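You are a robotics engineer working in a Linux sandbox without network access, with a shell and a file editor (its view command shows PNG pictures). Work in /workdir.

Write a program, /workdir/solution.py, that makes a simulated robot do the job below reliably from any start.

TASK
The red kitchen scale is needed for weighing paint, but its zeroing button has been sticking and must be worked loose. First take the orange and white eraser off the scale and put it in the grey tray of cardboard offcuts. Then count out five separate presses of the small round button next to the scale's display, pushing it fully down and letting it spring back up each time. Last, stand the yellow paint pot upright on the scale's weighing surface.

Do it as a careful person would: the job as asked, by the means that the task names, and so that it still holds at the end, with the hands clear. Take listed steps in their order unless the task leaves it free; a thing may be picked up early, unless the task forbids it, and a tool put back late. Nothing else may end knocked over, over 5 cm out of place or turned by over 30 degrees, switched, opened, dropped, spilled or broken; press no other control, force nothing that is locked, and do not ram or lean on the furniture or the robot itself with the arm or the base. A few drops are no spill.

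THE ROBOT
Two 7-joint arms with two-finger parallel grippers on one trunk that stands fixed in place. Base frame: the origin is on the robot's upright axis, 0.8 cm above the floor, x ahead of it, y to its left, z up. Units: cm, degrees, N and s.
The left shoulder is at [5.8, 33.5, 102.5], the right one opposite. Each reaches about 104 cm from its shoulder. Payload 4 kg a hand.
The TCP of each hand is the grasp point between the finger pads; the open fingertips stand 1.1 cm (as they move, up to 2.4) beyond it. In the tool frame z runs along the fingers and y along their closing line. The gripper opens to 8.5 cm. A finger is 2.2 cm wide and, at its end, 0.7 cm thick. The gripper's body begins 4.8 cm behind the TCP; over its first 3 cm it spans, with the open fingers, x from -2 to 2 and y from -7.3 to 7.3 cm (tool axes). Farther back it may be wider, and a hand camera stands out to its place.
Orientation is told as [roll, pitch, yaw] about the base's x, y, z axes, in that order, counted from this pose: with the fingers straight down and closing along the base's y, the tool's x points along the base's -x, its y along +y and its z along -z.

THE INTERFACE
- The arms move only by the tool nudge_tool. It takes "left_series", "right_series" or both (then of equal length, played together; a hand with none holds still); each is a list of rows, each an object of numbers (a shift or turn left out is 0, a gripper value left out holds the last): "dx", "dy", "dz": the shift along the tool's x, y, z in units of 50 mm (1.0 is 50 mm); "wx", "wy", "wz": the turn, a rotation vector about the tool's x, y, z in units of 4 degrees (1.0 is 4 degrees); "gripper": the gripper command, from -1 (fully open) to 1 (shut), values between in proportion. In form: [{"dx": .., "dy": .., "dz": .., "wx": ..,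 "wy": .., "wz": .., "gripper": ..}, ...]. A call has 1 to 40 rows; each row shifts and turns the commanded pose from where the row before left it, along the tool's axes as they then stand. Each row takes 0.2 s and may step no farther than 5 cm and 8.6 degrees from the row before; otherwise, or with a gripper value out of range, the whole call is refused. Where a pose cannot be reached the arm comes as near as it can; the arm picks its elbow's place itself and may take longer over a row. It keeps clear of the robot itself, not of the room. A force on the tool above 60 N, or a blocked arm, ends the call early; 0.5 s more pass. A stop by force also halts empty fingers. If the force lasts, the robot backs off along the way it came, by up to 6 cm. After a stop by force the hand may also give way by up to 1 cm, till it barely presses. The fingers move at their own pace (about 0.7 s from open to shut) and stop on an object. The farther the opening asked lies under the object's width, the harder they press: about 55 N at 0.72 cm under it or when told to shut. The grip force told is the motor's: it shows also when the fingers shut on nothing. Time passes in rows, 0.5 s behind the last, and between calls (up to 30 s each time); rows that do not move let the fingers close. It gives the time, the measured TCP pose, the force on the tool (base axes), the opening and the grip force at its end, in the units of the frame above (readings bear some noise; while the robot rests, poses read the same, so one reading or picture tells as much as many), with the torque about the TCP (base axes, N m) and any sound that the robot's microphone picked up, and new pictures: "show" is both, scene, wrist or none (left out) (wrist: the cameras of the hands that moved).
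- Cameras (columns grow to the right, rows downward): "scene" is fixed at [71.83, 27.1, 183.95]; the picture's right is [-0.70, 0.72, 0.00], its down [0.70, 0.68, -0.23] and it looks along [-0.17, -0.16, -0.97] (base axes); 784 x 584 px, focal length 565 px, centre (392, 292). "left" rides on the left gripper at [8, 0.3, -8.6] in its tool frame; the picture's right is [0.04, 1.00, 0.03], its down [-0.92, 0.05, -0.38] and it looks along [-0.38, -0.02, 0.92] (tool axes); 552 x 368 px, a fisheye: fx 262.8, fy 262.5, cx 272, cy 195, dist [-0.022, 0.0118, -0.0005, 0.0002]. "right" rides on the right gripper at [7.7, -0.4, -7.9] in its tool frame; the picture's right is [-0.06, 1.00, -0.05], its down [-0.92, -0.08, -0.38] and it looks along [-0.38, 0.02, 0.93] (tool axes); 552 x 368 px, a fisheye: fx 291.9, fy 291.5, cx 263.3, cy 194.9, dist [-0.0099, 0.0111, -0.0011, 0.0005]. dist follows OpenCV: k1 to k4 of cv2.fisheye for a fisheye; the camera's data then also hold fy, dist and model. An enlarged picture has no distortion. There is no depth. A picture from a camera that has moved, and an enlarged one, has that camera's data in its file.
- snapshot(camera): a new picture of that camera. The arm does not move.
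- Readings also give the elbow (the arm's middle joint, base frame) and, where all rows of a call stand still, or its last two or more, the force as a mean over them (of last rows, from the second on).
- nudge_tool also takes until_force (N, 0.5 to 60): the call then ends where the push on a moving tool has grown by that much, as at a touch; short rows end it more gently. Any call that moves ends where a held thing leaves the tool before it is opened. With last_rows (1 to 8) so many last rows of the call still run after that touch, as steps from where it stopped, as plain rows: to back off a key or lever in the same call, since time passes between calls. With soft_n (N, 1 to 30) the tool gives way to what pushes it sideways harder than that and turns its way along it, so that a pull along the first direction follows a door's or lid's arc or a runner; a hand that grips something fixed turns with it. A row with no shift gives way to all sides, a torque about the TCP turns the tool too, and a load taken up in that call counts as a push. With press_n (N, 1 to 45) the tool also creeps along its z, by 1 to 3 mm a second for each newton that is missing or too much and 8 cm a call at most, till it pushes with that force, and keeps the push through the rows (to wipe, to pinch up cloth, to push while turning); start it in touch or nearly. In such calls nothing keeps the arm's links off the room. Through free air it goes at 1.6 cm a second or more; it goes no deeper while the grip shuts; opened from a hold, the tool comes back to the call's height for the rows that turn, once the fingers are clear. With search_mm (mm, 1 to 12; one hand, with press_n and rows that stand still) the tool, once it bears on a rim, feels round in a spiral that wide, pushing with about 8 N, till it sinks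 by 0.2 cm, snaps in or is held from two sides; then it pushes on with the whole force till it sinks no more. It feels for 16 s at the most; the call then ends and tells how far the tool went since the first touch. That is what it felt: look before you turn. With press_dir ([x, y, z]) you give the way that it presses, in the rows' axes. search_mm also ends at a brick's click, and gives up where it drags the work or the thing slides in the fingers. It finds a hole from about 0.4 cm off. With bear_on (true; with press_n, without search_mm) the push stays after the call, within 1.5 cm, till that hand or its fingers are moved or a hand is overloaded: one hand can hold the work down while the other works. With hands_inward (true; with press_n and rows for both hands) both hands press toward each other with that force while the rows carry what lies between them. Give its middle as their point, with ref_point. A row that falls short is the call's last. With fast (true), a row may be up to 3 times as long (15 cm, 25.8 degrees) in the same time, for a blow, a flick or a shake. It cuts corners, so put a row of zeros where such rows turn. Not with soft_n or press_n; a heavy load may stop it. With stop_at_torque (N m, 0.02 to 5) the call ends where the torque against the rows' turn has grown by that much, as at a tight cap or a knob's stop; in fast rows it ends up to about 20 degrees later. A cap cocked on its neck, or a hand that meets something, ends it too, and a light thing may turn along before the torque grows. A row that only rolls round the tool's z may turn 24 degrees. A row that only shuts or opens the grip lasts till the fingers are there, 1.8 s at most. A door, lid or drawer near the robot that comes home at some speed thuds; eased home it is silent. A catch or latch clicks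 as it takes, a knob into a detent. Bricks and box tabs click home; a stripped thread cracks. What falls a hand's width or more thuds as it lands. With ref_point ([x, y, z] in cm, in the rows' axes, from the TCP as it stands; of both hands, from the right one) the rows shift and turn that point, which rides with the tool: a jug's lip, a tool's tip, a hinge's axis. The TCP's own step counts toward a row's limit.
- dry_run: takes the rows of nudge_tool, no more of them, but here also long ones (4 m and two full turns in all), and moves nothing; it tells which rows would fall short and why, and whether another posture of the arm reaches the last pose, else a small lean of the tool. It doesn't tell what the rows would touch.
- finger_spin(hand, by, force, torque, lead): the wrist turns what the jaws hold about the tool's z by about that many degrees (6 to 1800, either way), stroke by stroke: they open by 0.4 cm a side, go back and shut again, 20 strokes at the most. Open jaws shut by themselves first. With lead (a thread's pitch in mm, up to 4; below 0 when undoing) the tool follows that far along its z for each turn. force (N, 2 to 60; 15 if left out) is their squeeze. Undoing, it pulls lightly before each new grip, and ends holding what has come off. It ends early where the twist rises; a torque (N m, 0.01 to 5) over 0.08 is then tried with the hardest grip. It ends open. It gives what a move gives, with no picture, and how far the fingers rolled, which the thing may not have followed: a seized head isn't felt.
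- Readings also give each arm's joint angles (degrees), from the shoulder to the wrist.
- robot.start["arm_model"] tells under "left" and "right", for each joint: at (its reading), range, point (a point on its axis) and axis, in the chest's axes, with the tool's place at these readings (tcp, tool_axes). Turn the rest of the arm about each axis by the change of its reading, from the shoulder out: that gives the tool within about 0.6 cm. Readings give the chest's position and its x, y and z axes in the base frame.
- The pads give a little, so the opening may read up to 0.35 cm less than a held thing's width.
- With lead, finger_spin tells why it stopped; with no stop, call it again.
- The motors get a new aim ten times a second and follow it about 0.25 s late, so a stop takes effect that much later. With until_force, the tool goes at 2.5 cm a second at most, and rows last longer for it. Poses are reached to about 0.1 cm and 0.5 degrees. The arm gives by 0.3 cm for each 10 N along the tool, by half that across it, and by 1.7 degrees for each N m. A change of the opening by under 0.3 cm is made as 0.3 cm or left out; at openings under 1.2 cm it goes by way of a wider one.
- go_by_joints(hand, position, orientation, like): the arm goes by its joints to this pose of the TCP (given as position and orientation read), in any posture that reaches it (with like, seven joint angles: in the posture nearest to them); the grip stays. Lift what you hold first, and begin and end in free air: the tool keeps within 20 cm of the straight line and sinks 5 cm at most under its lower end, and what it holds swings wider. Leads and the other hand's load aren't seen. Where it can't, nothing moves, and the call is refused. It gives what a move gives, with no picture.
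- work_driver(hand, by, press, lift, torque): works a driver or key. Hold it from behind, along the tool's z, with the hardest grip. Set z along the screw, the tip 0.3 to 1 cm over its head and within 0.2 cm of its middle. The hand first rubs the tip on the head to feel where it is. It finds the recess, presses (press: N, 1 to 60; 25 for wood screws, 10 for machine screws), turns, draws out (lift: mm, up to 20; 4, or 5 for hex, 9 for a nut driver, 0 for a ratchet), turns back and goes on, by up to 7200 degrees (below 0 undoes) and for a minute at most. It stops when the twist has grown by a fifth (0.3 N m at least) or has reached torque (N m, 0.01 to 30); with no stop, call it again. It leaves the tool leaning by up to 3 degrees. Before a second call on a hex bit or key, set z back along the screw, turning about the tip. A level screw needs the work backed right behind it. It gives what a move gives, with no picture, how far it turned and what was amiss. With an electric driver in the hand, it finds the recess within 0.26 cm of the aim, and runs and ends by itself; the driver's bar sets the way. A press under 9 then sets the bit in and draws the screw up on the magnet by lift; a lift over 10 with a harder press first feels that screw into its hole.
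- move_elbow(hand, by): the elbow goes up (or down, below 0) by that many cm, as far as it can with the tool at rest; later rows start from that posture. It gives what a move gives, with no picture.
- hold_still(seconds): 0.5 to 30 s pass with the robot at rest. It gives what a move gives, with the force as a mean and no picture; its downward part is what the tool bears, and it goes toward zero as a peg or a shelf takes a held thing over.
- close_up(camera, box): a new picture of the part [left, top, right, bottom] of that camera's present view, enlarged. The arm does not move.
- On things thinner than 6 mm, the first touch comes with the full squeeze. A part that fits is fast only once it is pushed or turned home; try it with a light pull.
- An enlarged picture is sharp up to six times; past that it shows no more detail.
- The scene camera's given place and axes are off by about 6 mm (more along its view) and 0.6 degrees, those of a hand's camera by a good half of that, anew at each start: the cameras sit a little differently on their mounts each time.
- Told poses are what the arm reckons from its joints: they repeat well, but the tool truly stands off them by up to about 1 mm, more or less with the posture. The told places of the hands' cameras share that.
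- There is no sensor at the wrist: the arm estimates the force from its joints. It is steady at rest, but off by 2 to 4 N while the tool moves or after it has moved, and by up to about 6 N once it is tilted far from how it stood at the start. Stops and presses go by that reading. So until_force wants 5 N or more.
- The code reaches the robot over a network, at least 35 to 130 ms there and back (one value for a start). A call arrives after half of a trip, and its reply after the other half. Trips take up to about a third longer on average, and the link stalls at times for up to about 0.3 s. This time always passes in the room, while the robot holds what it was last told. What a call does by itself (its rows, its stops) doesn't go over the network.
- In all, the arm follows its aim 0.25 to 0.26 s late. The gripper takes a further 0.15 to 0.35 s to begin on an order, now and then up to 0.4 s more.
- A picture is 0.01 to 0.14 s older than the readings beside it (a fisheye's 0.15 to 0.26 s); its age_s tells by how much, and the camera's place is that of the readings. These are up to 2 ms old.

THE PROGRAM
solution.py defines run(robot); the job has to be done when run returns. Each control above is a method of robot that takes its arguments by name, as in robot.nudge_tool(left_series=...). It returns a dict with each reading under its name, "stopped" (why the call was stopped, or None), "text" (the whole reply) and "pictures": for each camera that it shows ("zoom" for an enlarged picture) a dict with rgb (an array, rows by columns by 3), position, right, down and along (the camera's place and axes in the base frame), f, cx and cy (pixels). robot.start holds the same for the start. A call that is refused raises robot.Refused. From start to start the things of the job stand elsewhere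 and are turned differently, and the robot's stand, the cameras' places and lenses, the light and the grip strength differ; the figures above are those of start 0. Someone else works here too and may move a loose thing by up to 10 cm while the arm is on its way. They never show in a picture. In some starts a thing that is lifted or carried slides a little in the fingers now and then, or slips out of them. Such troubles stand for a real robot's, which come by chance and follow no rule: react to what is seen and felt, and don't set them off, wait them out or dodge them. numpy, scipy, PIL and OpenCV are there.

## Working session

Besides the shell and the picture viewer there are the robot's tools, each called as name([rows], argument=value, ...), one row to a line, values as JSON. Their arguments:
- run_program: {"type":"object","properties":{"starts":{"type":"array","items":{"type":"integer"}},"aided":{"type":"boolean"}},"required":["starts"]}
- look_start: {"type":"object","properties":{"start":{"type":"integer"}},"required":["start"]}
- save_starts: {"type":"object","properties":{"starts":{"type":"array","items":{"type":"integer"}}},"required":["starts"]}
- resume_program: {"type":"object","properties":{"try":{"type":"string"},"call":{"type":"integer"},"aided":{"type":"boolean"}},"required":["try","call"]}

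Start 0 reads:
time: 0.0
left_position: [50.05, 21.18, 104.53]
left_orientation: [0.0, 0.0, 0.0]
left_wrist_force: [0.0, 0.0, 0.0]
left_moment: [0.0, 0.0, 0.0]
left_opening: 8.51
left_finger_force: 0.1
left_joint angles: [-19.6, 31.2, -58.6, 79.8, 26.5, 83.5, 141.8]
left_elbow: [25.8, 41.0, 138.71]
right_position: [42.93, -16.28, 113.17]
right_orientation: [0.0, 0.0, 0.1]
right_wrist_force: [0.0, 0.0, 0.0]
right_moment: [0.0, 0.0, 0.0]
right_opening: 8.51
right_finger_force: 0.0
right_joint angles: [0.6, 15.2, -32.6, 75.6, 8.1, 91.5, 148.0]
right_elbow: [16.71, -33.5, 143.2]
chest position: [-0.0, -0.0, 102.49]
chest axes: [[1.0, 0.0, 0.0], [0.0, 1.0, 0.0], [0.0, 0.0, 1.0]]
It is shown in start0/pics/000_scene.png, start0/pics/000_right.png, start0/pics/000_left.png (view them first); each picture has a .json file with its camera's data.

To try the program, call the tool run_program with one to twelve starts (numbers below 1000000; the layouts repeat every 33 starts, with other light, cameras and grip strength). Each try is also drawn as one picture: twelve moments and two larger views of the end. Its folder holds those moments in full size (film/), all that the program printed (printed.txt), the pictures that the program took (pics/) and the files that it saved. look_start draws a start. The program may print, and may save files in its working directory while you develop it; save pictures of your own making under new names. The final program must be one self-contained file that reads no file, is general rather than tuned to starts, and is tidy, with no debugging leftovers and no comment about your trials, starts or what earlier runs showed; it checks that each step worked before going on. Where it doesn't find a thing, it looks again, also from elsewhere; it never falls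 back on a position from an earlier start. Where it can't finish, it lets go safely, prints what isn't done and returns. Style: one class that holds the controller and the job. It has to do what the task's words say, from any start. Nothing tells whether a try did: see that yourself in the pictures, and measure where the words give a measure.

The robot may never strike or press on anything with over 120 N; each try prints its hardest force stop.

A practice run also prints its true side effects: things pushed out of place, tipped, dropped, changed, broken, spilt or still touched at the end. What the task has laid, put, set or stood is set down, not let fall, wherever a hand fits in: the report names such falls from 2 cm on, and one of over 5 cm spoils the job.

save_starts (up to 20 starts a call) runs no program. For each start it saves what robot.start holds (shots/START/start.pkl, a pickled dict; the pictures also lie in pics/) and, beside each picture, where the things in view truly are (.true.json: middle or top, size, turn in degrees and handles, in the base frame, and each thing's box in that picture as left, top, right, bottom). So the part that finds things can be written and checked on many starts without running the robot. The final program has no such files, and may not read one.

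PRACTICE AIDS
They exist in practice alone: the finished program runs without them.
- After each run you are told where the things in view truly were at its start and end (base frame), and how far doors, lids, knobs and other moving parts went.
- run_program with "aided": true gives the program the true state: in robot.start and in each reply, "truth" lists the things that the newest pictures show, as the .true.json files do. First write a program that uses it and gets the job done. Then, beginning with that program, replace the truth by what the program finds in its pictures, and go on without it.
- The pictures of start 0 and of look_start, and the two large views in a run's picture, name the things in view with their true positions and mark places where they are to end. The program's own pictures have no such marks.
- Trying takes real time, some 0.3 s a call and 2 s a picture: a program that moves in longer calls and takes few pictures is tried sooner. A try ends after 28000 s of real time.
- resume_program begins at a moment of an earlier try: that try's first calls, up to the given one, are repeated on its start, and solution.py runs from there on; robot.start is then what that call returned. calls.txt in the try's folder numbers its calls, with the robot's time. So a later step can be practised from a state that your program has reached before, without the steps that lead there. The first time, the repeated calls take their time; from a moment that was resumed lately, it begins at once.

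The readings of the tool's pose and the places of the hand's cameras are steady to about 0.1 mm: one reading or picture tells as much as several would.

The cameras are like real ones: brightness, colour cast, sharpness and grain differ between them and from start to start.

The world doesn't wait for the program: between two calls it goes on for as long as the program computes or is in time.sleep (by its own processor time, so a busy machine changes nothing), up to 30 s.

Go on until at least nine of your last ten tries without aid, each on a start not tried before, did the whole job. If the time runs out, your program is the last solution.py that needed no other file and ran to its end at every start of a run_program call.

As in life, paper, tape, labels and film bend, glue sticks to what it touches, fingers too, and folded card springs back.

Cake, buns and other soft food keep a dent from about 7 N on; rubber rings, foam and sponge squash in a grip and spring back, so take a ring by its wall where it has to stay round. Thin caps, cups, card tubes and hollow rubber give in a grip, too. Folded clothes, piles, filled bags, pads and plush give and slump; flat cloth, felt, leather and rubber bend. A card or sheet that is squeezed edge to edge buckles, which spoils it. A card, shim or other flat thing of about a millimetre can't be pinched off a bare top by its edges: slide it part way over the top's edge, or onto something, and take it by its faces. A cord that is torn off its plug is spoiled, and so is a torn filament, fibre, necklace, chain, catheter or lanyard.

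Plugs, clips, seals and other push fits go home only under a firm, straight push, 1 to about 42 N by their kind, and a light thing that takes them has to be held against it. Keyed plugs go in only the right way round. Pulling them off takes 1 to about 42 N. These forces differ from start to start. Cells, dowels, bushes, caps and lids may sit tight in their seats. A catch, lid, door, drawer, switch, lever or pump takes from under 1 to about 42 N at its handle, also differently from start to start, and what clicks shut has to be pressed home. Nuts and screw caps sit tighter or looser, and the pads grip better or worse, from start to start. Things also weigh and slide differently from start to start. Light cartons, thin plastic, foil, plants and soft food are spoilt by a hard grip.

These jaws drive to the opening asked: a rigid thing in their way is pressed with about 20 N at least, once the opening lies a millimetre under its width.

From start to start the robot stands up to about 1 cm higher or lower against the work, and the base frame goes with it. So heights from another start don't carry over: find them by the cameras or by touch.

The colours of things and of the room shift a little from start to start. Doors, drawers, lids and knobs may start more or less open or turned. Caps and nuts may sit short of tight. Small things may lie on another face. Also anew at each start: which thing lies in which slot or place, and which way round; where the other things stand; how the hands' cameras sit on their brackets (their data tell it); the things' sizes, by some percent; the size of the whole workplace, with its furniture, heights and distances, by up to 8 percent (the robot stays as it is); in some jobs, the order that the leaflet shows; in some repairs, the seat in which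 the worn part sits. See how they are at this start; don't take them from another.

```bash
cd /workdir; ls -laR . | head -50; cat start0/pics/*.json; nproc; python3 -c "import cv2, numpy, scipy; print(cv2.__version__, numpy.__version__, scipy.__version__)"
```

```text
.:
total 16
drwxr-xr-x  4 agent agent 4096 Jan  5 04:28 .
drwxr-xr-x 22 root  root  4096 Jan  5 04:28 ..
drwxr-xr-x  2 agent agent 4096 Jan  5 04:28 pics
drwxr-xr-x  3 agent agent 4096 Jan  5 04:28 start0

./pics:
total 8
drwxr-xr-x 2 agent agent 4096 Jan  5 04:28 .
drwxr-xr-x 4 agent agent 4096 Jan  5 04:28 ..

./start0:
total 12
drwxr-xr-x 3 agent agent 4096 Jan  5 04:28 .
drwxr-xr-x 4 agent agent 4096 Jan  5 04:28 ..
drwxr-xr-x 2 agent agent 4096 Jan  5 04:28 pics

./start0/pics:
total 1264
drwxr-xr-x 2 agent agent   4096 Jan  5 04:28 .
drwxr-xr-x 3 agent agent   4096 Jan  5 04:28 ..
-rw-r--r-- 1 agent agent    272 Jan  1  1970 000_left.json
-rw-r--r-- 1 agent agent 325513 Jan  1  1970 000_left.png
-rw-r--r-- 1 agent agent    272 Jan  1  1970 000_right.json
-rw-r--r-- 1 agent agent 283383 Jan  1  1970 000_right.png
-rw-r--r-- 1 agent agent    193 Jan  1  1970 000_scene.json
-rw-r--r-- 1 agent agent 657592 Jan  1  1970 000_scene.png
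{"position": [42.13, 21.42, 112.97], "right": [-0.0391, 0.9987, -0.034], "down": [0.9228, 0.0492, 0.382], "along": [0.3832, -0.0165, -0.9235], "f": 262.8, "cx": 272.0, "cy": 195.0, "fy": 262.5, "dist": [-0.022, 0.0118, -0.0005, 0.0002], "model": "fisheye", "age_s": 0.161}{"position": [35.3, -16.81, 121.01], "right": [0.0631, 0.9969, 0.0455], "down": [0.9243, -0.0756, 0.374], "along": [0.3763, 0.0185, -0.9263], "f": 291.9, "cx": 263.3, "cy": 194.9, "fy": 291.5, "dist": [-0.0099, 0.0111, -0.0011, 0.0005], "model": "fisheye", "age_s": 0.243}{"position": [71.83, 27.1, 183.95], "right": [-0.6956, 0.7184, 0.0], "down": [0.699, 0.6769, -0.2307], "along": [-0.1658, -0.1605, -0.973], "f": 564.9, "cx": 392.0, "cy": 292.0, "age_s": 0.046}2
4.12.0 2.3.5 1.16.1
```

View /workdir/start0/pics/000_scene.png

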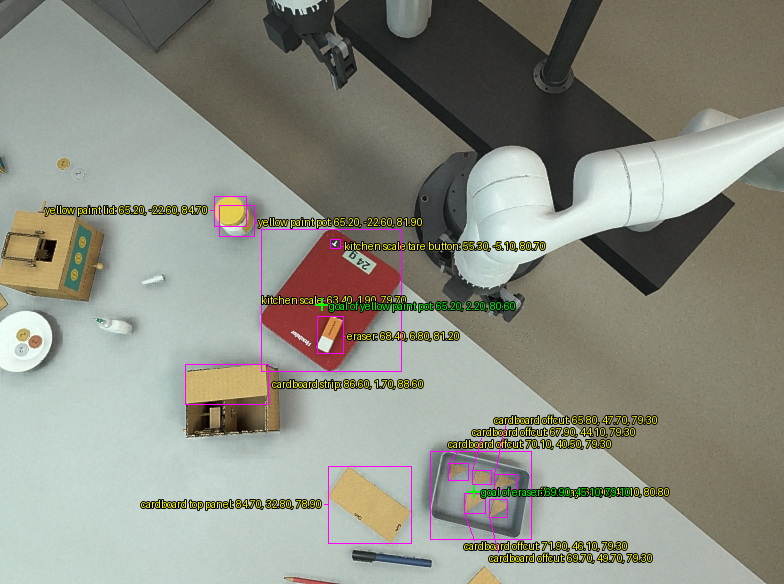

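View /workdir/start0/pics/000_right.png

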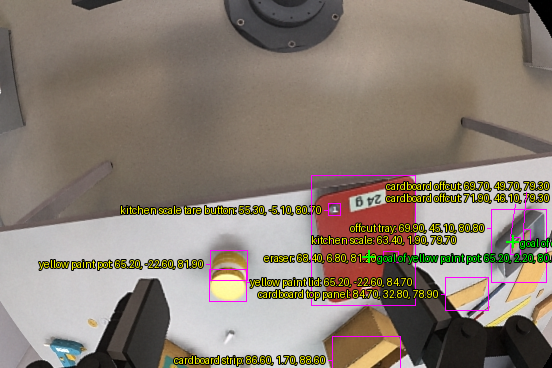

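View /workdir/start0/pics/000_left.png

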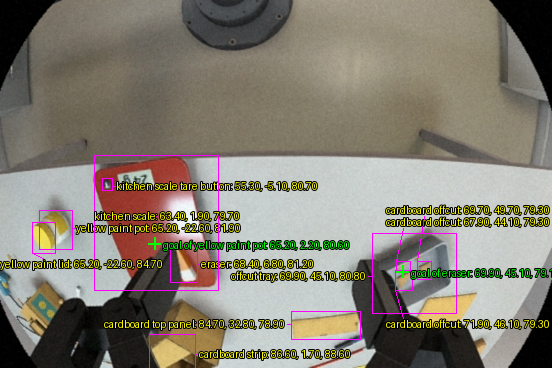

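save_starts(starts=[0,1,2,3,4,5,6,7,8,9,10,11,12,13,14,15,16,17,18,19])

```text
shots/0: start.pkl, pics/000_scene.true.json, pics/000_right.true.json, pics/000_left.true.json
shots/1: start.pkl, pics/000_scene.true.json, pics/000_right.true.json, pics/000_left.true.json
shots/2: start.pkl, pics/000_scene.true.json, pics/000_right.true.json, pics/000_left.true.json
shots/3: start.pkl, pics/000_scene.true.json, pics/000_right.true.json, pics/000_left.true.json
shots/4: start.pkl, pics/000_scene.true.json, pics/000_right.true.json, pics/000_left.true.json
shots/5: start.pkl, pics/000_scene.true.json, pics/000_right.true.json, pics/000_left.true.json
shots/6: start.pkl, pics/000_scene.true.json, pics/000_right.true.json, pics/000_left.true.json
shots/7: start.pkl, pics/000_scene.true.json, pics/000_right.true.json, pics/000_left.true.json
shots/8: start.pkl, pics/000_scene.true.json, pics/000_right.true.json, pics/000_left.true.json
shots/9: start.pkl, pics/000_scene.true.json, pics/000_right.true.json, pics/000_left.true.json
shots/10: start.pkl, pics/000_scene.true.json, pics/000_right.true.json, pics/000_left.true.json
shots/11: start.pkl, pics/000_scene.true.json, pics/000_right.true.json, pics/000_left.true.json
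shots/12: start.pkl, pics/000_scene.true.json, pics/000_right.true.json, pics/000_left.true.json
shots/13: start.pkl, pics/000_scene.true.json, pics/000_right.true.json, pics/000_left.true.json
shots/14: start.pkl, pics/000_scene.true.json, pics/000_right.true.json, pics/000_left.true.json
shots/15: start.pkl, pics/000_scene.true.json, pics/000_right.true.json, pics/000_left.true.json
shots/16: start.pkl, pics/000_scene.true.json, pics/000_right.true.json, pics/000_left.true.json
shots/17: start.pkl, pics/000_scene.true.json, pics/000_right.true.json, pics/000_left.true.json
shots/18: start.pkl, pics/000_scene.true.json, pics/000_right.true.json, pics/000_left.true.json
shots/19: start.pkl, pics/000_scene.true.json, pics/000_right.true.json, pics/000_left.true.json
```

```bash
cd /workdir; ls shots/0 shots/0/pics; cat shots/0/pics/000_scene.true.json; python3 -c "
import pickle
s=pickle.load(open('shots/0/start.pkl','rb'))
for k,v in s.items():
    if k=='pictures':
        for c,p in v.items(): print(c,{a:(b if a!='rgb' else b.shape) for a,b in p.items()})
    else: print(k,repr(v))
"
```

```text
shots/0:
pics
start.pkl

shots/0/pics:
000_left.json
000_left.png
000_left.true.json
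000_right.json
000_right.png
000_right.true.json
000_scene.json
000_scene.png
000_scene.true.json
{"time_s": 0.0, "things": [{"name": "eraser", "centre": [68.4, 6.8, 81.2], "size": [6.5, 2.3, 1.2], "yaw": 20.0, "tilt": 0, "foot_top_z": [80.6, 81.8], "box": [317, 316, 343, 353]}, {"name": "offcut tray", "top": [69.9, 45.1, 79.1], "size": [13.8, 9.6], "yaw": -59.0}, {"name": "kitchen scale tare button", "centre": [55.3, -5.1, 80.7], "handles": [[55.3, -5.1, 80.9]], "moves": "slides", "axis": [0.0, 0.0, -1.0], "now": -0.0, "shut_open": [0.0, 0.2], "box": [330, 239, 340, 248]}, {"name": "yellow paint pot", "centre": [65.2, -22.6, 81.9], "size": [6.1, 6.1, 6.3], "yaw": -72.0, "tilt": 0, "foot_top_z": [78.7, 85.0], "box": [219, 205, 254, 236]}, {"name": "kitchen scale pan", "top": [65.2, 2.2, 80.6], "size": [15.3, 14.6], "yaw": -81.0}, {"name": "kitchen scale", "centre": [63.4, 1.9, 79.7], "size": [17.8, 23.0, 1.9], "yaw": -81.0, "tilt": 0, "foot_top_z": [78.7, 80.6], "box": [261, 229, 401, 371]}, {"name": "yellow paint lid", "centre": [65.2, -22.6, 84.7], "size": [5.6, 5.5, 1.3], "yaw": -72.0, "tilt": 0, "foot_top_z": [84.1, 85.4], "box": [214, 196, 246, 226]}, {"name": "cardboard offcut", "centre": [70.1, 40.5, 79.3], "size": [2.9, 2.8, 0.4], "yaw": -60.0, "tilt": 0, "foot_top_z": [79.1, 79.5], "box": [448, 463, 468, 480]}, {"name": "cardboard offcut", "centre": [67.9, 44.1, 79.3], "size": [2.6, 2.6, 0.4], "yaw": -68.0, "tilt": 0, "foot_top_z": [79.1, 79.5], "box": [472, 470, 491, 484]}, {"name": "cardboard offcut", "centre": [65.8, 47.7, 79.3], "size": [3.1, 2.8, 0.4], "yaw": -71.0, "tilt": 0, "foot_top_z": [79.1, 79.5], "box": [494, 474, 516, 489]}, {"name": "offcut tray", "centre": [69.9, 45.1, 80.8], "size": [15.7, 11.5, 4.2], "yaw": -59.0, "tilt": 0, "foot_top_z": [78.7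, 82.9], "box": [430, 451, 531, 539]}, {"name": "cardboard offcut", "centre": [71.9, 46.1, 79.3], "size": [3.1, 3.4, 0.4], "yaw": -57.0, "tilt": 0, "foot_top_z": [79.1, 79.5], "box": [464, 493, 485, 513]}, {"name": "cardboard offcut", "centre": [69.7, 49.7, 79.3], "size": [2.3, 3.2, 0.4], "yaw": -63.0, "tilt": 0, "foot_top_z": [79.1, 79.5], "box": [489, 499, 507, 517]}, {"name": "cardboard strip", "centre": [86.6, 1.7, 88.6], "size": [13.6, 5.2, 0.4], "yaw": -40.0, "tilt": 0, "foot_top_z": [88.4, 88.8], "box": [185, 364, 268, 404]}, {"name": "cardboard top panel", "centre": [84.7, 32.8, 78.9], "size": [13.6, 6.3, 0.4], "yaw": -80.0, "tilt": 0, "foot_top_z": [78.7, 79.1], "box": [328, 466, 411, 543]}]}stopped None
text 'time: 0.0\nleft_position: [50.05, 21.18, 104.53]\nleft_orientation: [0.0, 0.0, 0.0]\nleft_wrist_force: [0.0, 0.0, 0.0]\nleft_moment: [0.0, 0.0, 0.0]\nleft_opening: 8.51\nleft_finger_force: 0.1\nleft_joint angles: [-19.6, 31.2, -58.6, 79.8, 26.5, 83.5, 141.8]\nleft_elbow: [25.8, 41.0, 138.71]\nright_position: [42.93, -16.28, 113.17]\nright_orientation: [0.0, 0.0, 0.1]\nright_wrist_force: [0.0, 0.0, 0.0]\nright_moment: [0.0, 0.0, 0.0]\nright_opening: 8.51\nright_finger_force: 0.0\nright_joint angles: [0.6, 15.2, -32.6, 75.6, 8.1, 91.5, 148.0]\nright_elbow: [16.71, -33.5, 143.2]\nchest position: [-0.0, -0.0, 102.49]\nchest axes: [[1.0, 0.0, 0.0], [0.0, 1.0, 0.0], [0.0, 0.0, 1.0]]'
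time 0.0
left_position [50.05, 21.18, 104.53]
left_orientation [0.0, 0.0, 0.0]
left_wrist_force [0.0, 0.0, 0.0]
left_moment [0.0, 0.0, 0.0]
left_opening 8.51
left_finger_force 0.1
left_joint angles [-19.6, 31.2, -58.6, 79.8, 26.5, 83.5, 141.8]
left_elbow [25.8, 41.0, 138.71]
right_position [42.93, -16.28, 113.17]
right_orientation [0.0, 0.0, 0.1]
right_wrist_force [0.0, 0.0, 0.0]
right_moment [0.0, 0.0, 0.0]
right_opening 8.51
right_finger_force 0.0
right_joint angles [0.6, 15.2, -32.6, 75.6, 8.1, 91.5, 148.0]
right_elbow [16.71, -33.5, 143.2]
chest position [-0.0, -0.0, 102.49]
chest axes [[1.0, 0.0, 0.0], [0.0, 1.0, 0.0], [0.0, 0.0, 1.0]]
scene {'position': array([ 71.83,  27.1 , 183.95]), 'right': array([-0.6956,  0.7184,  0.    ]), 'down': array([ 0.699 ,  0.6769, -0.2307]), 'along': array([-0.1658, -0.1605, -0.973 ]), 'f': 564.9, 'cx': 392.0, 'cy': 292.0, 'age_s': 0.046, 'rgb': (584, 784, 3)}
right {'position': array([ 35.3 , -16.81, 121.01]), 'right': array([0.0631, 0.9969, 0.0455]), 'down': array([ 0.9243, -0.0756,  0.374 ]), 'along': array([ 0.3763,  0.0185, -0.9263]), 'f': 291.9, 'cx': 263.3, 'cy': 194.9, 'fy': 291.5, 'dist': array([-0.0099,  0.0111, -0.0011,  0.0005]), 'model': 'fisheye', 'age_s': 0.243, 'rgb': (368, 552, 3)}
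left {'position': array([ 42.13,  21.42, 112.97]), 'right': array([-0.0391,  0.9987, -0.034 ]), 'down': array([0.9228, 0.0492, 0.382 ]), 'along': array([ 0.3832, -0.0165, -0.9235]), 'f': 262.8, 'cx': 272.0, 'cy': 195.0, 'fy': 262.5, 'dist': array([-0.022 ,  0.0118, -0.0005,  0.0002]), 'model': 'fisheye', 'age_s': 0.161, 'rgb': (368, 552, 3)}
arm_model {'left': {'at': [-19.61, 31.22, -58.63, 79.77, 26.47, 83.46, 141.84], 'range': [[-175.0, 175.0], [-126.0, 126.0], [-175.0, 175.0], [2.0, 145.0], [-175.0, 175.0], [-117.0, 117.0], [-175.0, 175.0]], 'point': [[6.0, 33.0, -12.84], [5.82, 33.51, 0.0], [15.88, 37.77, 17.99], [25.82, 40.96, 36.26], [41.78, 27.7, 34.18], [50.05, 21.19, 32.97], [50.05, 21.17, 16.23]], 'axis': [[0.0, 0.0, -1.0], [-0.3356, 0.942, 0.0], [0.4883, 0.174, 0.8552], [0.5131, 0.7354, -0.4426], [0.7814, -0.6136, -0.1136], [0.6176, 0.7865, 0.0003], [0.0004, 0.0, -1.0]], 'slides': [False, False, False, False, False, False, False], 'tcp': [50.05, 21.17, 2.02], 'tool_axes': [[-1.0, -0.0003, -0.0004], [-0.0003, 1.0, 0.0], [0.0004, 0.0, -1.0]]}, 'right': {'at': [0.56, 15.16, -32.63, 75.61, 8.08, 91.53, 148.03], 'range': [[-175.0, 175.0], [-126.0, 126.0], [-175.0, 175.0], [2.0, 145.0], [-175.0, 175.0], [-117.0, 117.0], [-175.0, 175.0]], 'point': [[6.0, -33.0, -12.84], [6.01, -33.54, 0.0], [11.51, -34.12, 20.31], [16.67, -33.53, 40.7], [34.0, -21.94, 41.35], [42.96, -16.3, 41.63], [42.95, -16.28, 24.88]], 'axis': [[0.0, 0.0, 1.0], [-0.0098, 1.0, 0.0], [-0.2614, -0.0026, -0.9652], [-0.5287, 0.837, 0.141], [-0.8472, -0.5307, -0.0266], [-0.5309, 0.8475, 0.0005], [0.0003, -0.0003, 1.0]], 'slides': [False, False, False, False, False, False, False], 'tcp': [42.94, -16.28, 10.68], 'tool_axes': [[-1.0, -0.0016, 0.0003], [-0.0016, 1.0, 0.0003], [-0.0003, 0.0003, -1.0]]}}
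```

```bash
cd /workdir; mkdir -p dev; python3 -c "
import cv2,numpy as np
for b in range(0,20,4):
    ims=[cv2.imread(f'shots/{i}/pics/000_scene.png') for i in range(b,b+4)]
    for i,im in enumerate(ims): cv2.putText(im,str(b+i),(10,30),0,1,(0,0,255),2)
    cv2.imwrite(f'dev/m{b}.png',np.vstack([np.hstack(ims[:2]),np.hstack(ims[2:])]))
"
```

```text
(no output)
```

View /workdir/dev/m0.png

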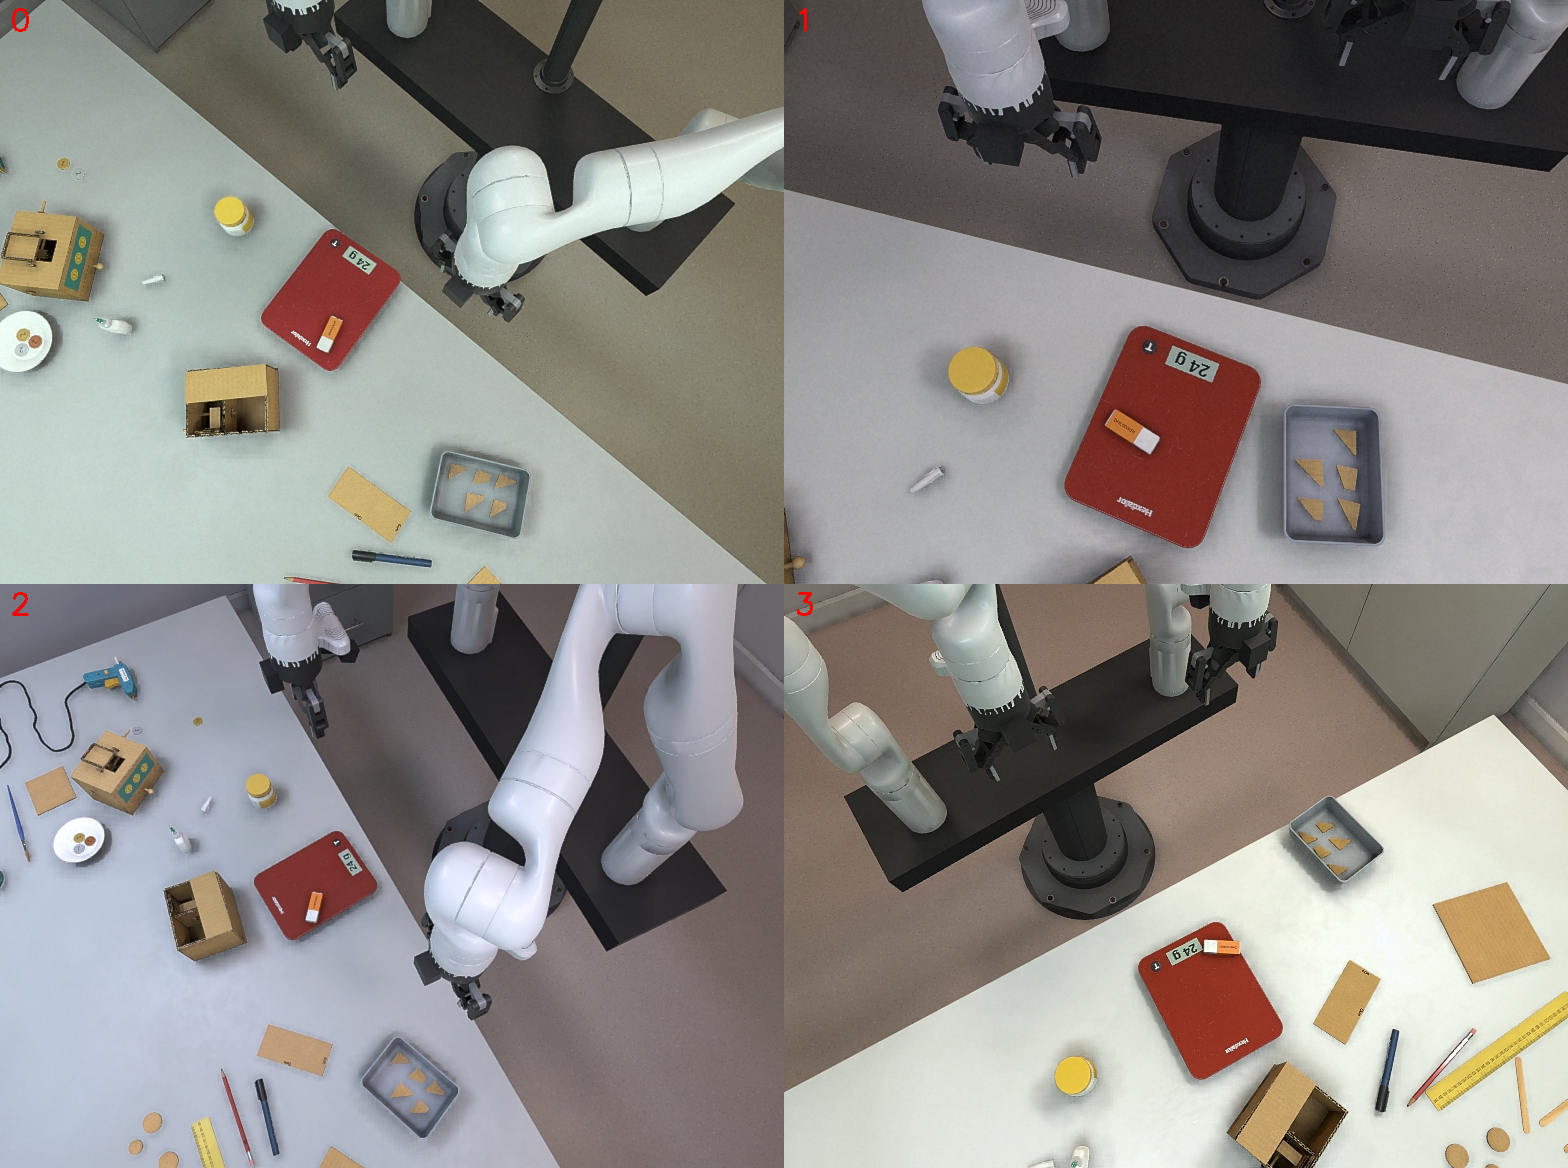

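View /workdir/dev/m4.png

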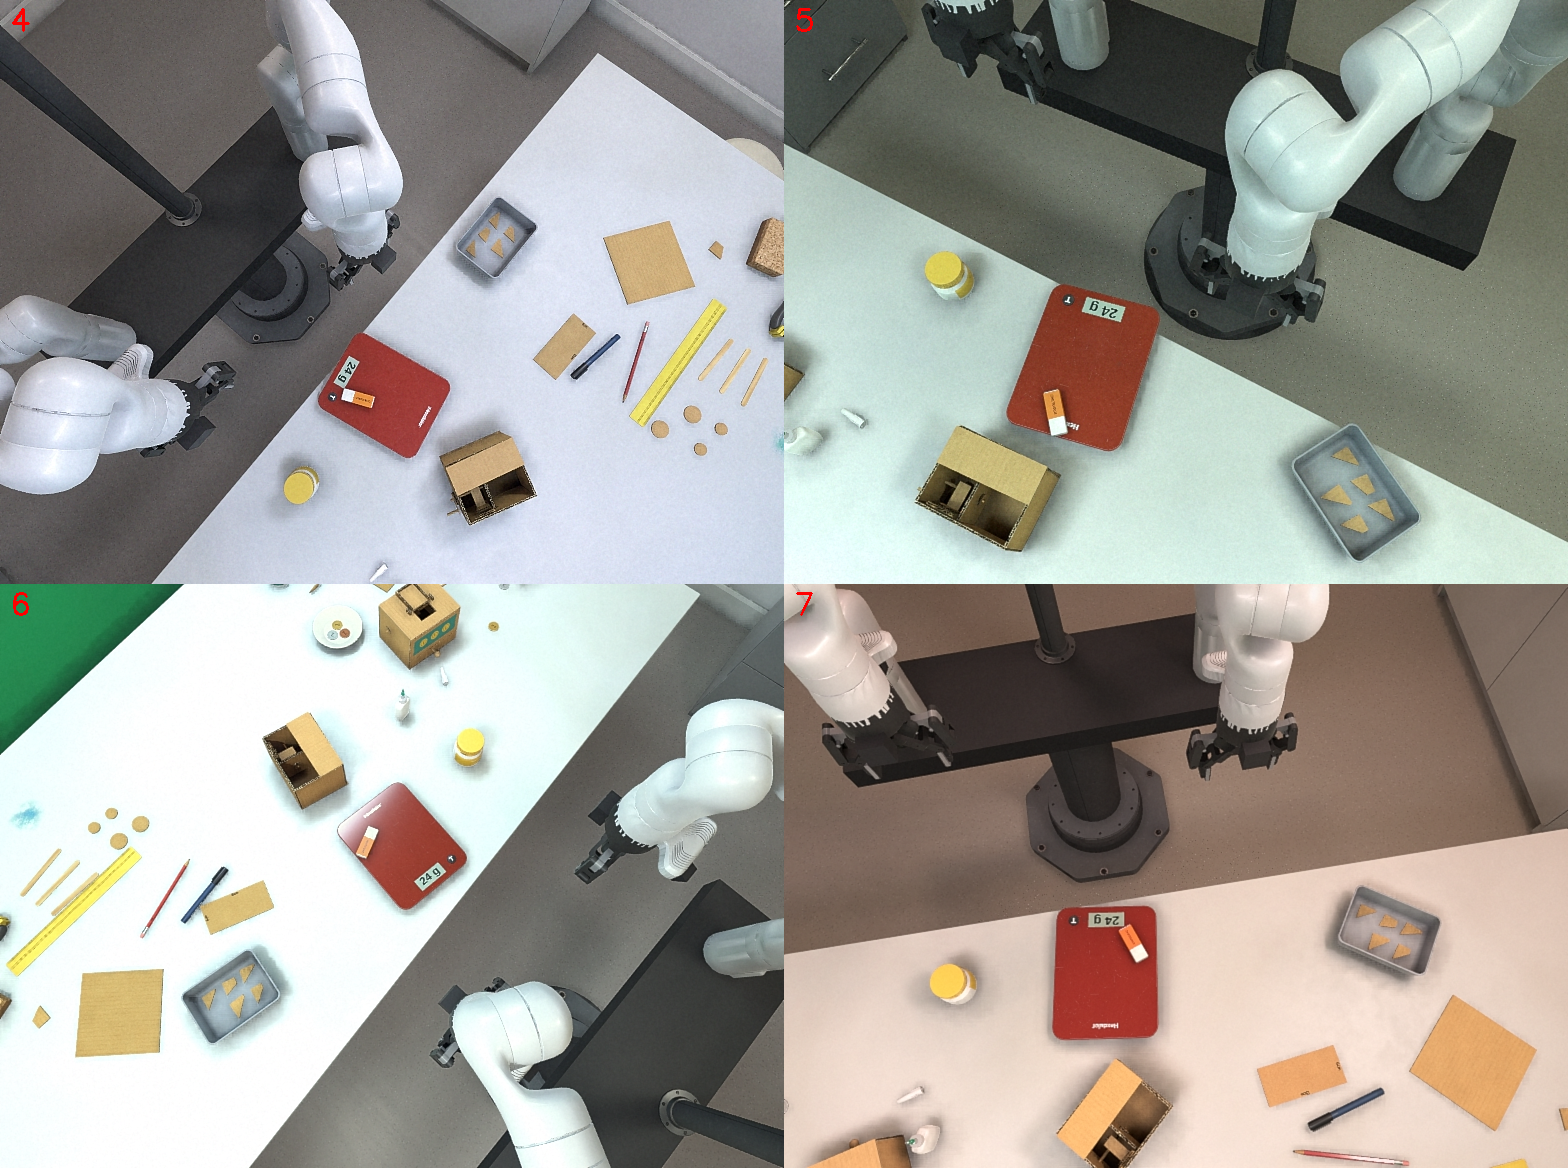

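save_starts(starts=[20,21,22,23,24,25,26,27,28,29,30,31,32,33,34,35,36,37,38,39])

```text
shots/20: start.pkl, pics/000_scene.true.json, pics/000_right.true.json, pics/000_left.true.json
shots/21: start.pkl, pics/000_scene.true.json, pics/000_right.true.json, pics/000_left.true.json
shots/22: start.pkl, pics/000_scene.true.json, pics/000_right.true.json, pics/000_left.true.json
shots/23: start.pkl, pics/000_scene.true.json, pics/000_right.true.json, pics/000_left.true.json
shots/24: start.pkl, pics/000_scene.true.json, pics/000_right.true.json, pics/000_left.true.json
shots/25: start.pkl, pics/000_scene.true.json, pics/000_right.true.json, pics/000_left.true.json
shots/26: start.pkl, pics/000_scene.true.json, pics/000_right.true.json, pics/000_left.true.json
shots/27: start.pkl, pics/000_scene.true.json, pics/000_right.true.json, pics/000_left.true.json
shots/28: start.pkl, pics/000_scene.true.json, pics/000_right.true.json, pics/000_left.true.json
shots/29: start.pkl, pics/000_scene.true.json, pics/000_right.true.json, pics/000_left.true.json
shots/30: start.pkl, pics/000_scene.true.json, pics/000_right.true.json, pics/000_left.true.json
shots/31: start.pkl, pics/000_scene.true.json, pics/000_right.true.json, pics/000_left.true.json
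shots/32: start.pkl, pics/000_scene.true.json, pics/000_right.true.json, pics/000_left.true.json
shots/33: start.pkl, pics/000_scene.true.json, pics/000_right.true.json, pics/000_left.true.json
shots/34: start.pkl, pics/000_scene.true.json, pics/000_right.true.json, pics/000_left.true.json
shots/35: start.pkl, pics/000_scene.true.json, pics/000_right.true.json, pics/000_left.true.json
shots/36: start.pkl, pics/000_scene.true.json, pics/000_right.true.json, pics/000_left.true.json
shots/37: start.pkl, pics/000_scene.true.json, pics/000_right.true.json, pics/000_left.true.json
shots/38: start.pkl, pics/000_scene.true.json, pics/000_right.true.json, pics/000_left.true.json
shots/39: start.pkl, pics/000_scene.true.json, pics/000_right.true.json, pics/000_left.true.json
```

```bash
cd /workdir; cat > dev/common.py <<'E'
import json,pickle,numpy as np,cv2
def load(i):
    s=pickle.load(open(f'/workdir/shots/{i}/start.pkl','rb'))
    T={}
    for c in ('left','right','scene'):
        for t in json.load(open(f'/workdir/shots/{i}/pics/000_{c}.true.json'))['things']:
            n=t['name']+('_top' if 'top' in t else '')
            T[n]=t
    return s,T
E
python3 -c "
import sys; sys.path.insert(0,'dev')
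from common import *
names=set()
for i in range(40):
    s,T=load(i); names|=set(T)
    g=lambda n:(str(T[n]['centre'])+str(T[n].get('size',''))+str(int(T[n].get('yaw',0)))).replace(' ','') if n in T else None
    print(i,'S',g('kitchen scale'),'E',g('eraser'),'P',g('yellow paint pot'),'T',g('offcut tray'))
print(names)
for i in range(0,40):
    s,T=load(i)
    b=T['kitchen scale tare button']; S=T['kitchen scale']; a=np.radians(S['yaw']); R=np.array([[np.cos(a),np.sin(a)],[-np.sin(a),np.cos(a)]])
    loc=lambda p:np.round(R@(np.array(p[:2])-S['centre'][:2]),1)
    P=s['pictures']
    print(i,loc(b['centre']),round(b['handles'][0][2]-S['foot_top_z'][1],1),b['shut_open'][1],loc(T['kitchen scale pan_top']['top']),loc(T['eraser']['centre']),np.round(s['left_position']),np.round(s['right_position']),np.round(P['scene']['position']),[int(P[c]['f']) for c in P],P['left']['rgb'].shape[:2],P['left'].get('model','')[:1],P['right'].get('model','')[:1],P['scene'].get('model',''),np.round(T['cardboard strip']['centre']) if 'cardboard strip' in T else None)
"
python3 -c "
import cv2,numpy as np
for b in (8,24):
    ims=[cv2.resize(cv2.imread(f'shots/{i}/pics/000_scene.png'),(470,350),interpolation=cv2.INTER_AREA) for i in range(b,b+16)]
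    for i,im in enumerate(ims): cv2.putText(im,str(b+i),(10,30),0,1,(0,0,255),2)
    cv2.imwrite(f'dev/m{b}.png',np.vstack([np.hstack(ims[k:k+4]) for k in range(0,16,4)]))
"
```

```text
0 S [63.4,1.9,79.7][17.8,23.0,1.9]-81 E [68.4,6.8,81.2][6.5,2.3,1.2]20 P [65.2,-22.6,81.9][6.1,6.1,6.3]-72 T [69.9,45.1,80.8][15.7,11.5,4.2]-59
1 S [69.9,-8.3,82.3][18.1,23.5,1.9]-103 E [70.7,-12.2,83.9][6.6,2.3,1.2]67 P [67.0,-32.3,84.6][6.2,6.2,6.4]-95 T None
2 S [63.7,10.5,72.7][16.1,20.8,1.7]-81 E [65.7,15.5,74.1][5.9,2.1,1.1]55 P [66.5,-13.1,74.6][5.5,5.5,5.7]-89 T [62.8,52.3,73.7][14.2,10.4,3.8]-64
3 S None E [69.3,1.1,83.9][6.7,2.4,1.2]-128 P [73.3,-32.1,84.5][6.2,6.2,6.4]-101 T [64.5,32.2,83.4][16.1,11.8,4.3]3
4 S [60.8,-0.7,82.4][18.2,23.5,1.9]-78 E [57.2,-4.9,84.0][6.6,2.4,1.2]-154 P [60.1,-24.8,84.7][6.2,6.2,6.4]-106 T [57.2,41.0,83.6][16.0,11.8,4.3]-89
5 S [61.4,-2.7,78.5][17.5,22.6,1.8]-81 E [69.7,-2.8,80.1][6.4,2.3,1.2]40 P [58.3,-27.6,80.7][6.0,6.0,6.2]-100 T [62.1,39.1,79.7][15.4,11.3,4.1]-124
6 S [72.8,-1.3,82.0][18.3,23.7,1.9]-98 E [78.1,3.5,83.6][6.7,2.4,1.3]-69 P [76.6,-27.1,84.3][6.2,6.2,6.5]-81 T None
7 S [68.0,-0.8,79.5][17.5,22.6,1.8]-100 E [64.6,4.7,81.0][6.4,2.3,1.2]18 P [65.4,-25.7,81.7][6.0,6.0,6.2]-85 T [71.5,47.9,80.6][15.4,11.3,4.1]-127
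8 S [75.2,1.3,81.4][18.1,23.5,1.9]-108 E [72.3,7.1,83.0][6.6,2.3,1.2]48 P [73.7,-24.5,83.7][6.2,6.2,6.4]-86 T None
9 S None E [68.7,-2.7,83.7][6.6,2.4,1.2]142 P [70.1,-21.7,84.3][6.2,6.2,6.4]-73 T None
10 S [68.0,13.1,77.9][17.4,22.6,1.8]-95 E [73.1,7.9,79.4][6.4,2.3,1.2]-42 P [70.1,-9.3,80.0][5.9,5.9,6.2]-99 T [62.2,55.6,79.0][15.4,11.3,4.1]-119
11 S [65.5,-4.2,81.3][17.8,23.1,1.9]-82 E [64.5,-5.8,82.8][6.5,2.3,1.2]84 P [64.2,-29.0,83.5][6.1,6.1,6.3]-101 T [71.9,26.8,82.4][15.7,11.5,4.2]118
12 S None E [83.7,5.3,74.8][5.9,2.1,1.1]-7 P [73.2,-21.5,75.4][5.5,5.5,5.7]-87 T [77.1,23.1,74.4][14.3,10.5,3.8]108
13 S [67.0,8.9,83.5][18.3,23.7,1.9]-100 E [71.2,9.0,85.1][6.7,2.4,1.3]-132 P [66.4,-16.6,85.8][6.3,6.3,6.5]-86 T [50.1,36.0,84.7][16.2,11.9,4.3]75
14 S [70.5,8.6,82.9][18.2,23.6,1.9]-71 E [67.8,9.7,84.4][6.6,2.4,1.2]-76 P [72.3,-17.5,85.1][6.2,6.2,6.4]-70 T [64.0,37.6,84.0][16.1,11.8,4.3]-148
15 S None E [77.6,-11.5,72.7][5.7,2.0,1.1]72 P [73.5,-26.9,73.3][5.4,5.4,5.6]-115 T None
16 S [61.7,4.1,79.2][17.7,23.0,1.9]-85 E [57.8,4.9,80.8][6.5,2.3,1.2]8 P [64.6,-20.6,81.4][6.0,6.0,6.3]-71 T [61.0,40.5,80.4][15.7,11.5,4.2]-32
17 S [68.6,-2.7,80.1][17.8,23.0,1.9]-100 E [72.7,-4.3,81.6][6.5,2.3,1.2]-114 P [68.6,-27.0,82.3][6.1,6.1,6.3]-93 T None
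18 S [58.8,-1.2,74.5][16.4,21.2,1.7]-93 E [55.8,-0.7,75.9][6.0,2.1,1.1]-34 P [58.5,-22.1,76.5][5.6,5.6,5.8]-69 T [55.9,42.0,75.6][14.5,10.6,3.9]21
19 S [67.5,0.3,75.3][16.4,21.3,1.7]-75 E [62.5,-1.0,76.7][6.0,2.1,1.1]153 P [67.3,-23.4,77.3][5.6,5.6,5.8]-87 T [76.2,21.0,76.4][14.5,10.6,3.9]0
20 S [60.8,0.3,70.8][15.8,20.4,1.7]-88 E [58.1,-2.1,72.1][5.7,2.0,1.1]-97 P [58.1,-21.9,72.7][5.4,5.4,5.6]-91 T [69.4,19.9,71.8][13.9,10.2,3.7]161
21 S [66.4,11.0,78.5][17.4,22.6,1.8]-102 E [72.3,12.5,80.0][6.4,2.3,1.2]-85 P [67.9,-14.0,80.6][5.9,5.9,6.2]-81 T [56.0,60.7,79.6][15.4,11.3,4.1]103
22 S [60.1,-3.8,73.5][16.2,20.9,1.7]-99 E [66.7,-5.0,74.9][5.9,2.1,1.1]-72 P [57.6,-24.7,75.5][5.5,5.5,5.7]-111 T [65.5,15.0,74.5][14.3,10.5,3.8]-40
23 S [68.6,0.6,79.0][17.4,22.6,1.8]-107 E [74.5,-2.9,80.5][6.4,2.3,1.2]41 P [69.2,-26.3,81.2][5.9,5.9,6.2]-91 T [58.4,38.8,80.1][15.4,11.3,4.1]110
24 S [67.0,4.6,79.8][17.6,22.8,1.9]-76 E [63.4,6.8,81.3][6.4,2.3,1.2]-134 P [67.7,-22.1,82.0][6.0,6.0,6.2]-88 T [63.4,35.3,80.9][15.5,11.4,4.1]-23
25 S [63.9,-1.6,80.4][17.9,23.2,1.9]-81 E [62.2,2.2,81.9][6.5,2.3,1.2]19 P [63.2,-28.6,82.6][6.1,6.1,6.3]-99 T [58.8,29.5,81.5][15.8,11.6,4.2]84
26 S [63.3,-7.0,74.3][16.5,21.3,1.7]-85 E [68.3,-7.9,75.7][6.0,2.1,1.1]-39 P [62.0,-30.6,76.3][5.6,5.6,5.8]-104 T [60.6,12.5,75.4][14.5,10.6,3.9]20
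27 S [69.1,-0.9,82.8][18.3,23.6,1.9]-95 E [69.0,2.6,84.4][6.7,2.4,1.2]-133 P [65.8,-26.8,85.0][6.2,6.2,6.4]-82 T [62.9,31.8,84.0][16.1,11.8,4.3]-137
28 S [60.1,-2.0,80.4][18.0,23.2,1.9]-97 E [58.5,-8.4,82.0][6.5,2.3,1.2]-179 P [59.2,-26.9,82.7][6.1,6.1,6.3]-88 T [63.2,35.1,81.6][15.8,11.6,4.2]36
29 S [64.1,0.4,82.0][18.3,23.7,1.9]-77 E [62.6,5.8,83.6][6.7,2.4,1.2]98 P [64.5,-26.2,84.3][6.2,6.2,6.5]-89 T [66.2,31.1,83.2][16.2,11.9,4.3]-35
30 S [63.8,-11.8,83.4][18.3,23.6,1.9]-89 E [61.8,-18.6,84.9][6.7,2.4,1.2]-16 P [59.4,-37.8,85.6][6.2,6.2,6.4]-109 T [73.4,23.1,84.5][16.1,11.8,4.3]-15
31 S None E [77.7,-10.0,84.0][6.6,2.3,1.2]64 P [66.5,-36.8,84.6][6.2,6.2,6.4]-115 T None
32 S [64.1,-11.2,80.3][18.0,23.2,1.9]-76 E [58.2,-13.9,81.9][6.5,2.3,1.2]-21 P [63.1,-35.5,82.6][6.1,6.1,6.3]-104 T [69.0,17.4,81.5][15.8,11.6,4.2]71
33 S [63.4,1.9,79.7][17.8,23.0,1.9]-81 E [68.4,6.8,81.2][6.5,2.3,1.2]20 P [65.2,-22.6,81.9][6.1,6.1,6.3]-72 T None
34 S [69.9,-8.3,82.3][18.1,23.5,1.9]-103 E [70.7,-12.2,83.9][6.6,2.3,1.2]67 P [67.0,-32.3,84.6][6.2,6.2,6.4]-95 T [71.8,12.3,83.5][16.0,11.7,4.3]-173
35 S [63.7,10.5,72.7][16.1,20.8,1.7]-81 E [65.7,15.5,74.1][5.9,2.1,1.1]55 P [66.5,-13.1,74.6][5.5,5.5,5.7]-89 T [62.8,52.3,73.7][14.2,10.4,3.8]-64
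36 S [75.1,-6.0,82.3][18.2,23.6,1.9]-97 E [69.3,1.1,83.9][6.7,2.4,1.2]-128 P [73.3,-32.1,84.5][6.2,6.2,6.4]-101 T [64.5,32.2,83.4][16.1,11.8,4.3]3
37 S [60.8,-0.7,82.4][18.2,23.5,1.9]-78 E [57.2,-4.9,84.0][6.6,2.4,1.2]-154 P [60.1,-24.8,84.7][6.2,6.2,6.4]-106 T None
38 S [61.4,-2.7,78.5][17.5,22.6,1.8]-81 E [69.7,-2.8,80.1][6.4,2.3,1.2]40 P [58.3,-27.6,80.7][6.0,6.0,6.2]-100 T [62.1,39.1,79.7][15.4,11.3,4.1]-124
39 S None E [78.1,3.5,83.6][6.7,2.4,1.3]-69 P [76.6,-27.1,84.3][6.2,6.2,6.5]-81 T [75.7,44.3,83.2][16.2,11.9,4.3]79
{'kitchen scale pan_top', 'yellow paint lid', 'cardboard offcut', 'open cardboard box', 'offcut tray', 'cardboard strip', 'coin', 'offcut tray_top', 'kitchen scale tare button', 'instant glue bottle', 'glue tip cap', 'cardboard top panel', 'kitchen scale', 'yellow paint pot', 'eraser'}
0 [ 5.6 -9.1] 0.3 0.2 [-0.   1.8] [-4.1  5.7] [ 50.  21. 105.] [ 43. -16. 113.] [ 72.  27. 184.] [564, 291, 262] (368, 552) f f  [87.  2. 89.]
1 [ 5.9 -9.1] 0.3 0.2 [-0.   1.9] [3.6 1.7] [ 37.   8. 117.] [ 48. -26. 108.] [ 82.  -6. 174.] [721, 295, 271] (368, 552) f f  None
2 [ 5.2 -8.2] 0.2 0.2 [0.1 1.7] [-4.6  2.8] [52. 41. 97.] [54. -8. 99.] [ 66.  52. 171.] [520, 284, 302] (368, 552) f f  [83. 10. 81.]Traceback (most recent call last):
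  File "<string>", line 12, in <module>
    b=T['kitchen scale tare button']; S=T['kitchen scale']; a=np.radians(S['yaw']); R=np.array([[np.cos(a),np.sin(a)],[-np.sin(a),np.cos(a)]])
                                        ~^^^^^^^^^^^^^^^^^
KeyError: 'kitchen scale'
```

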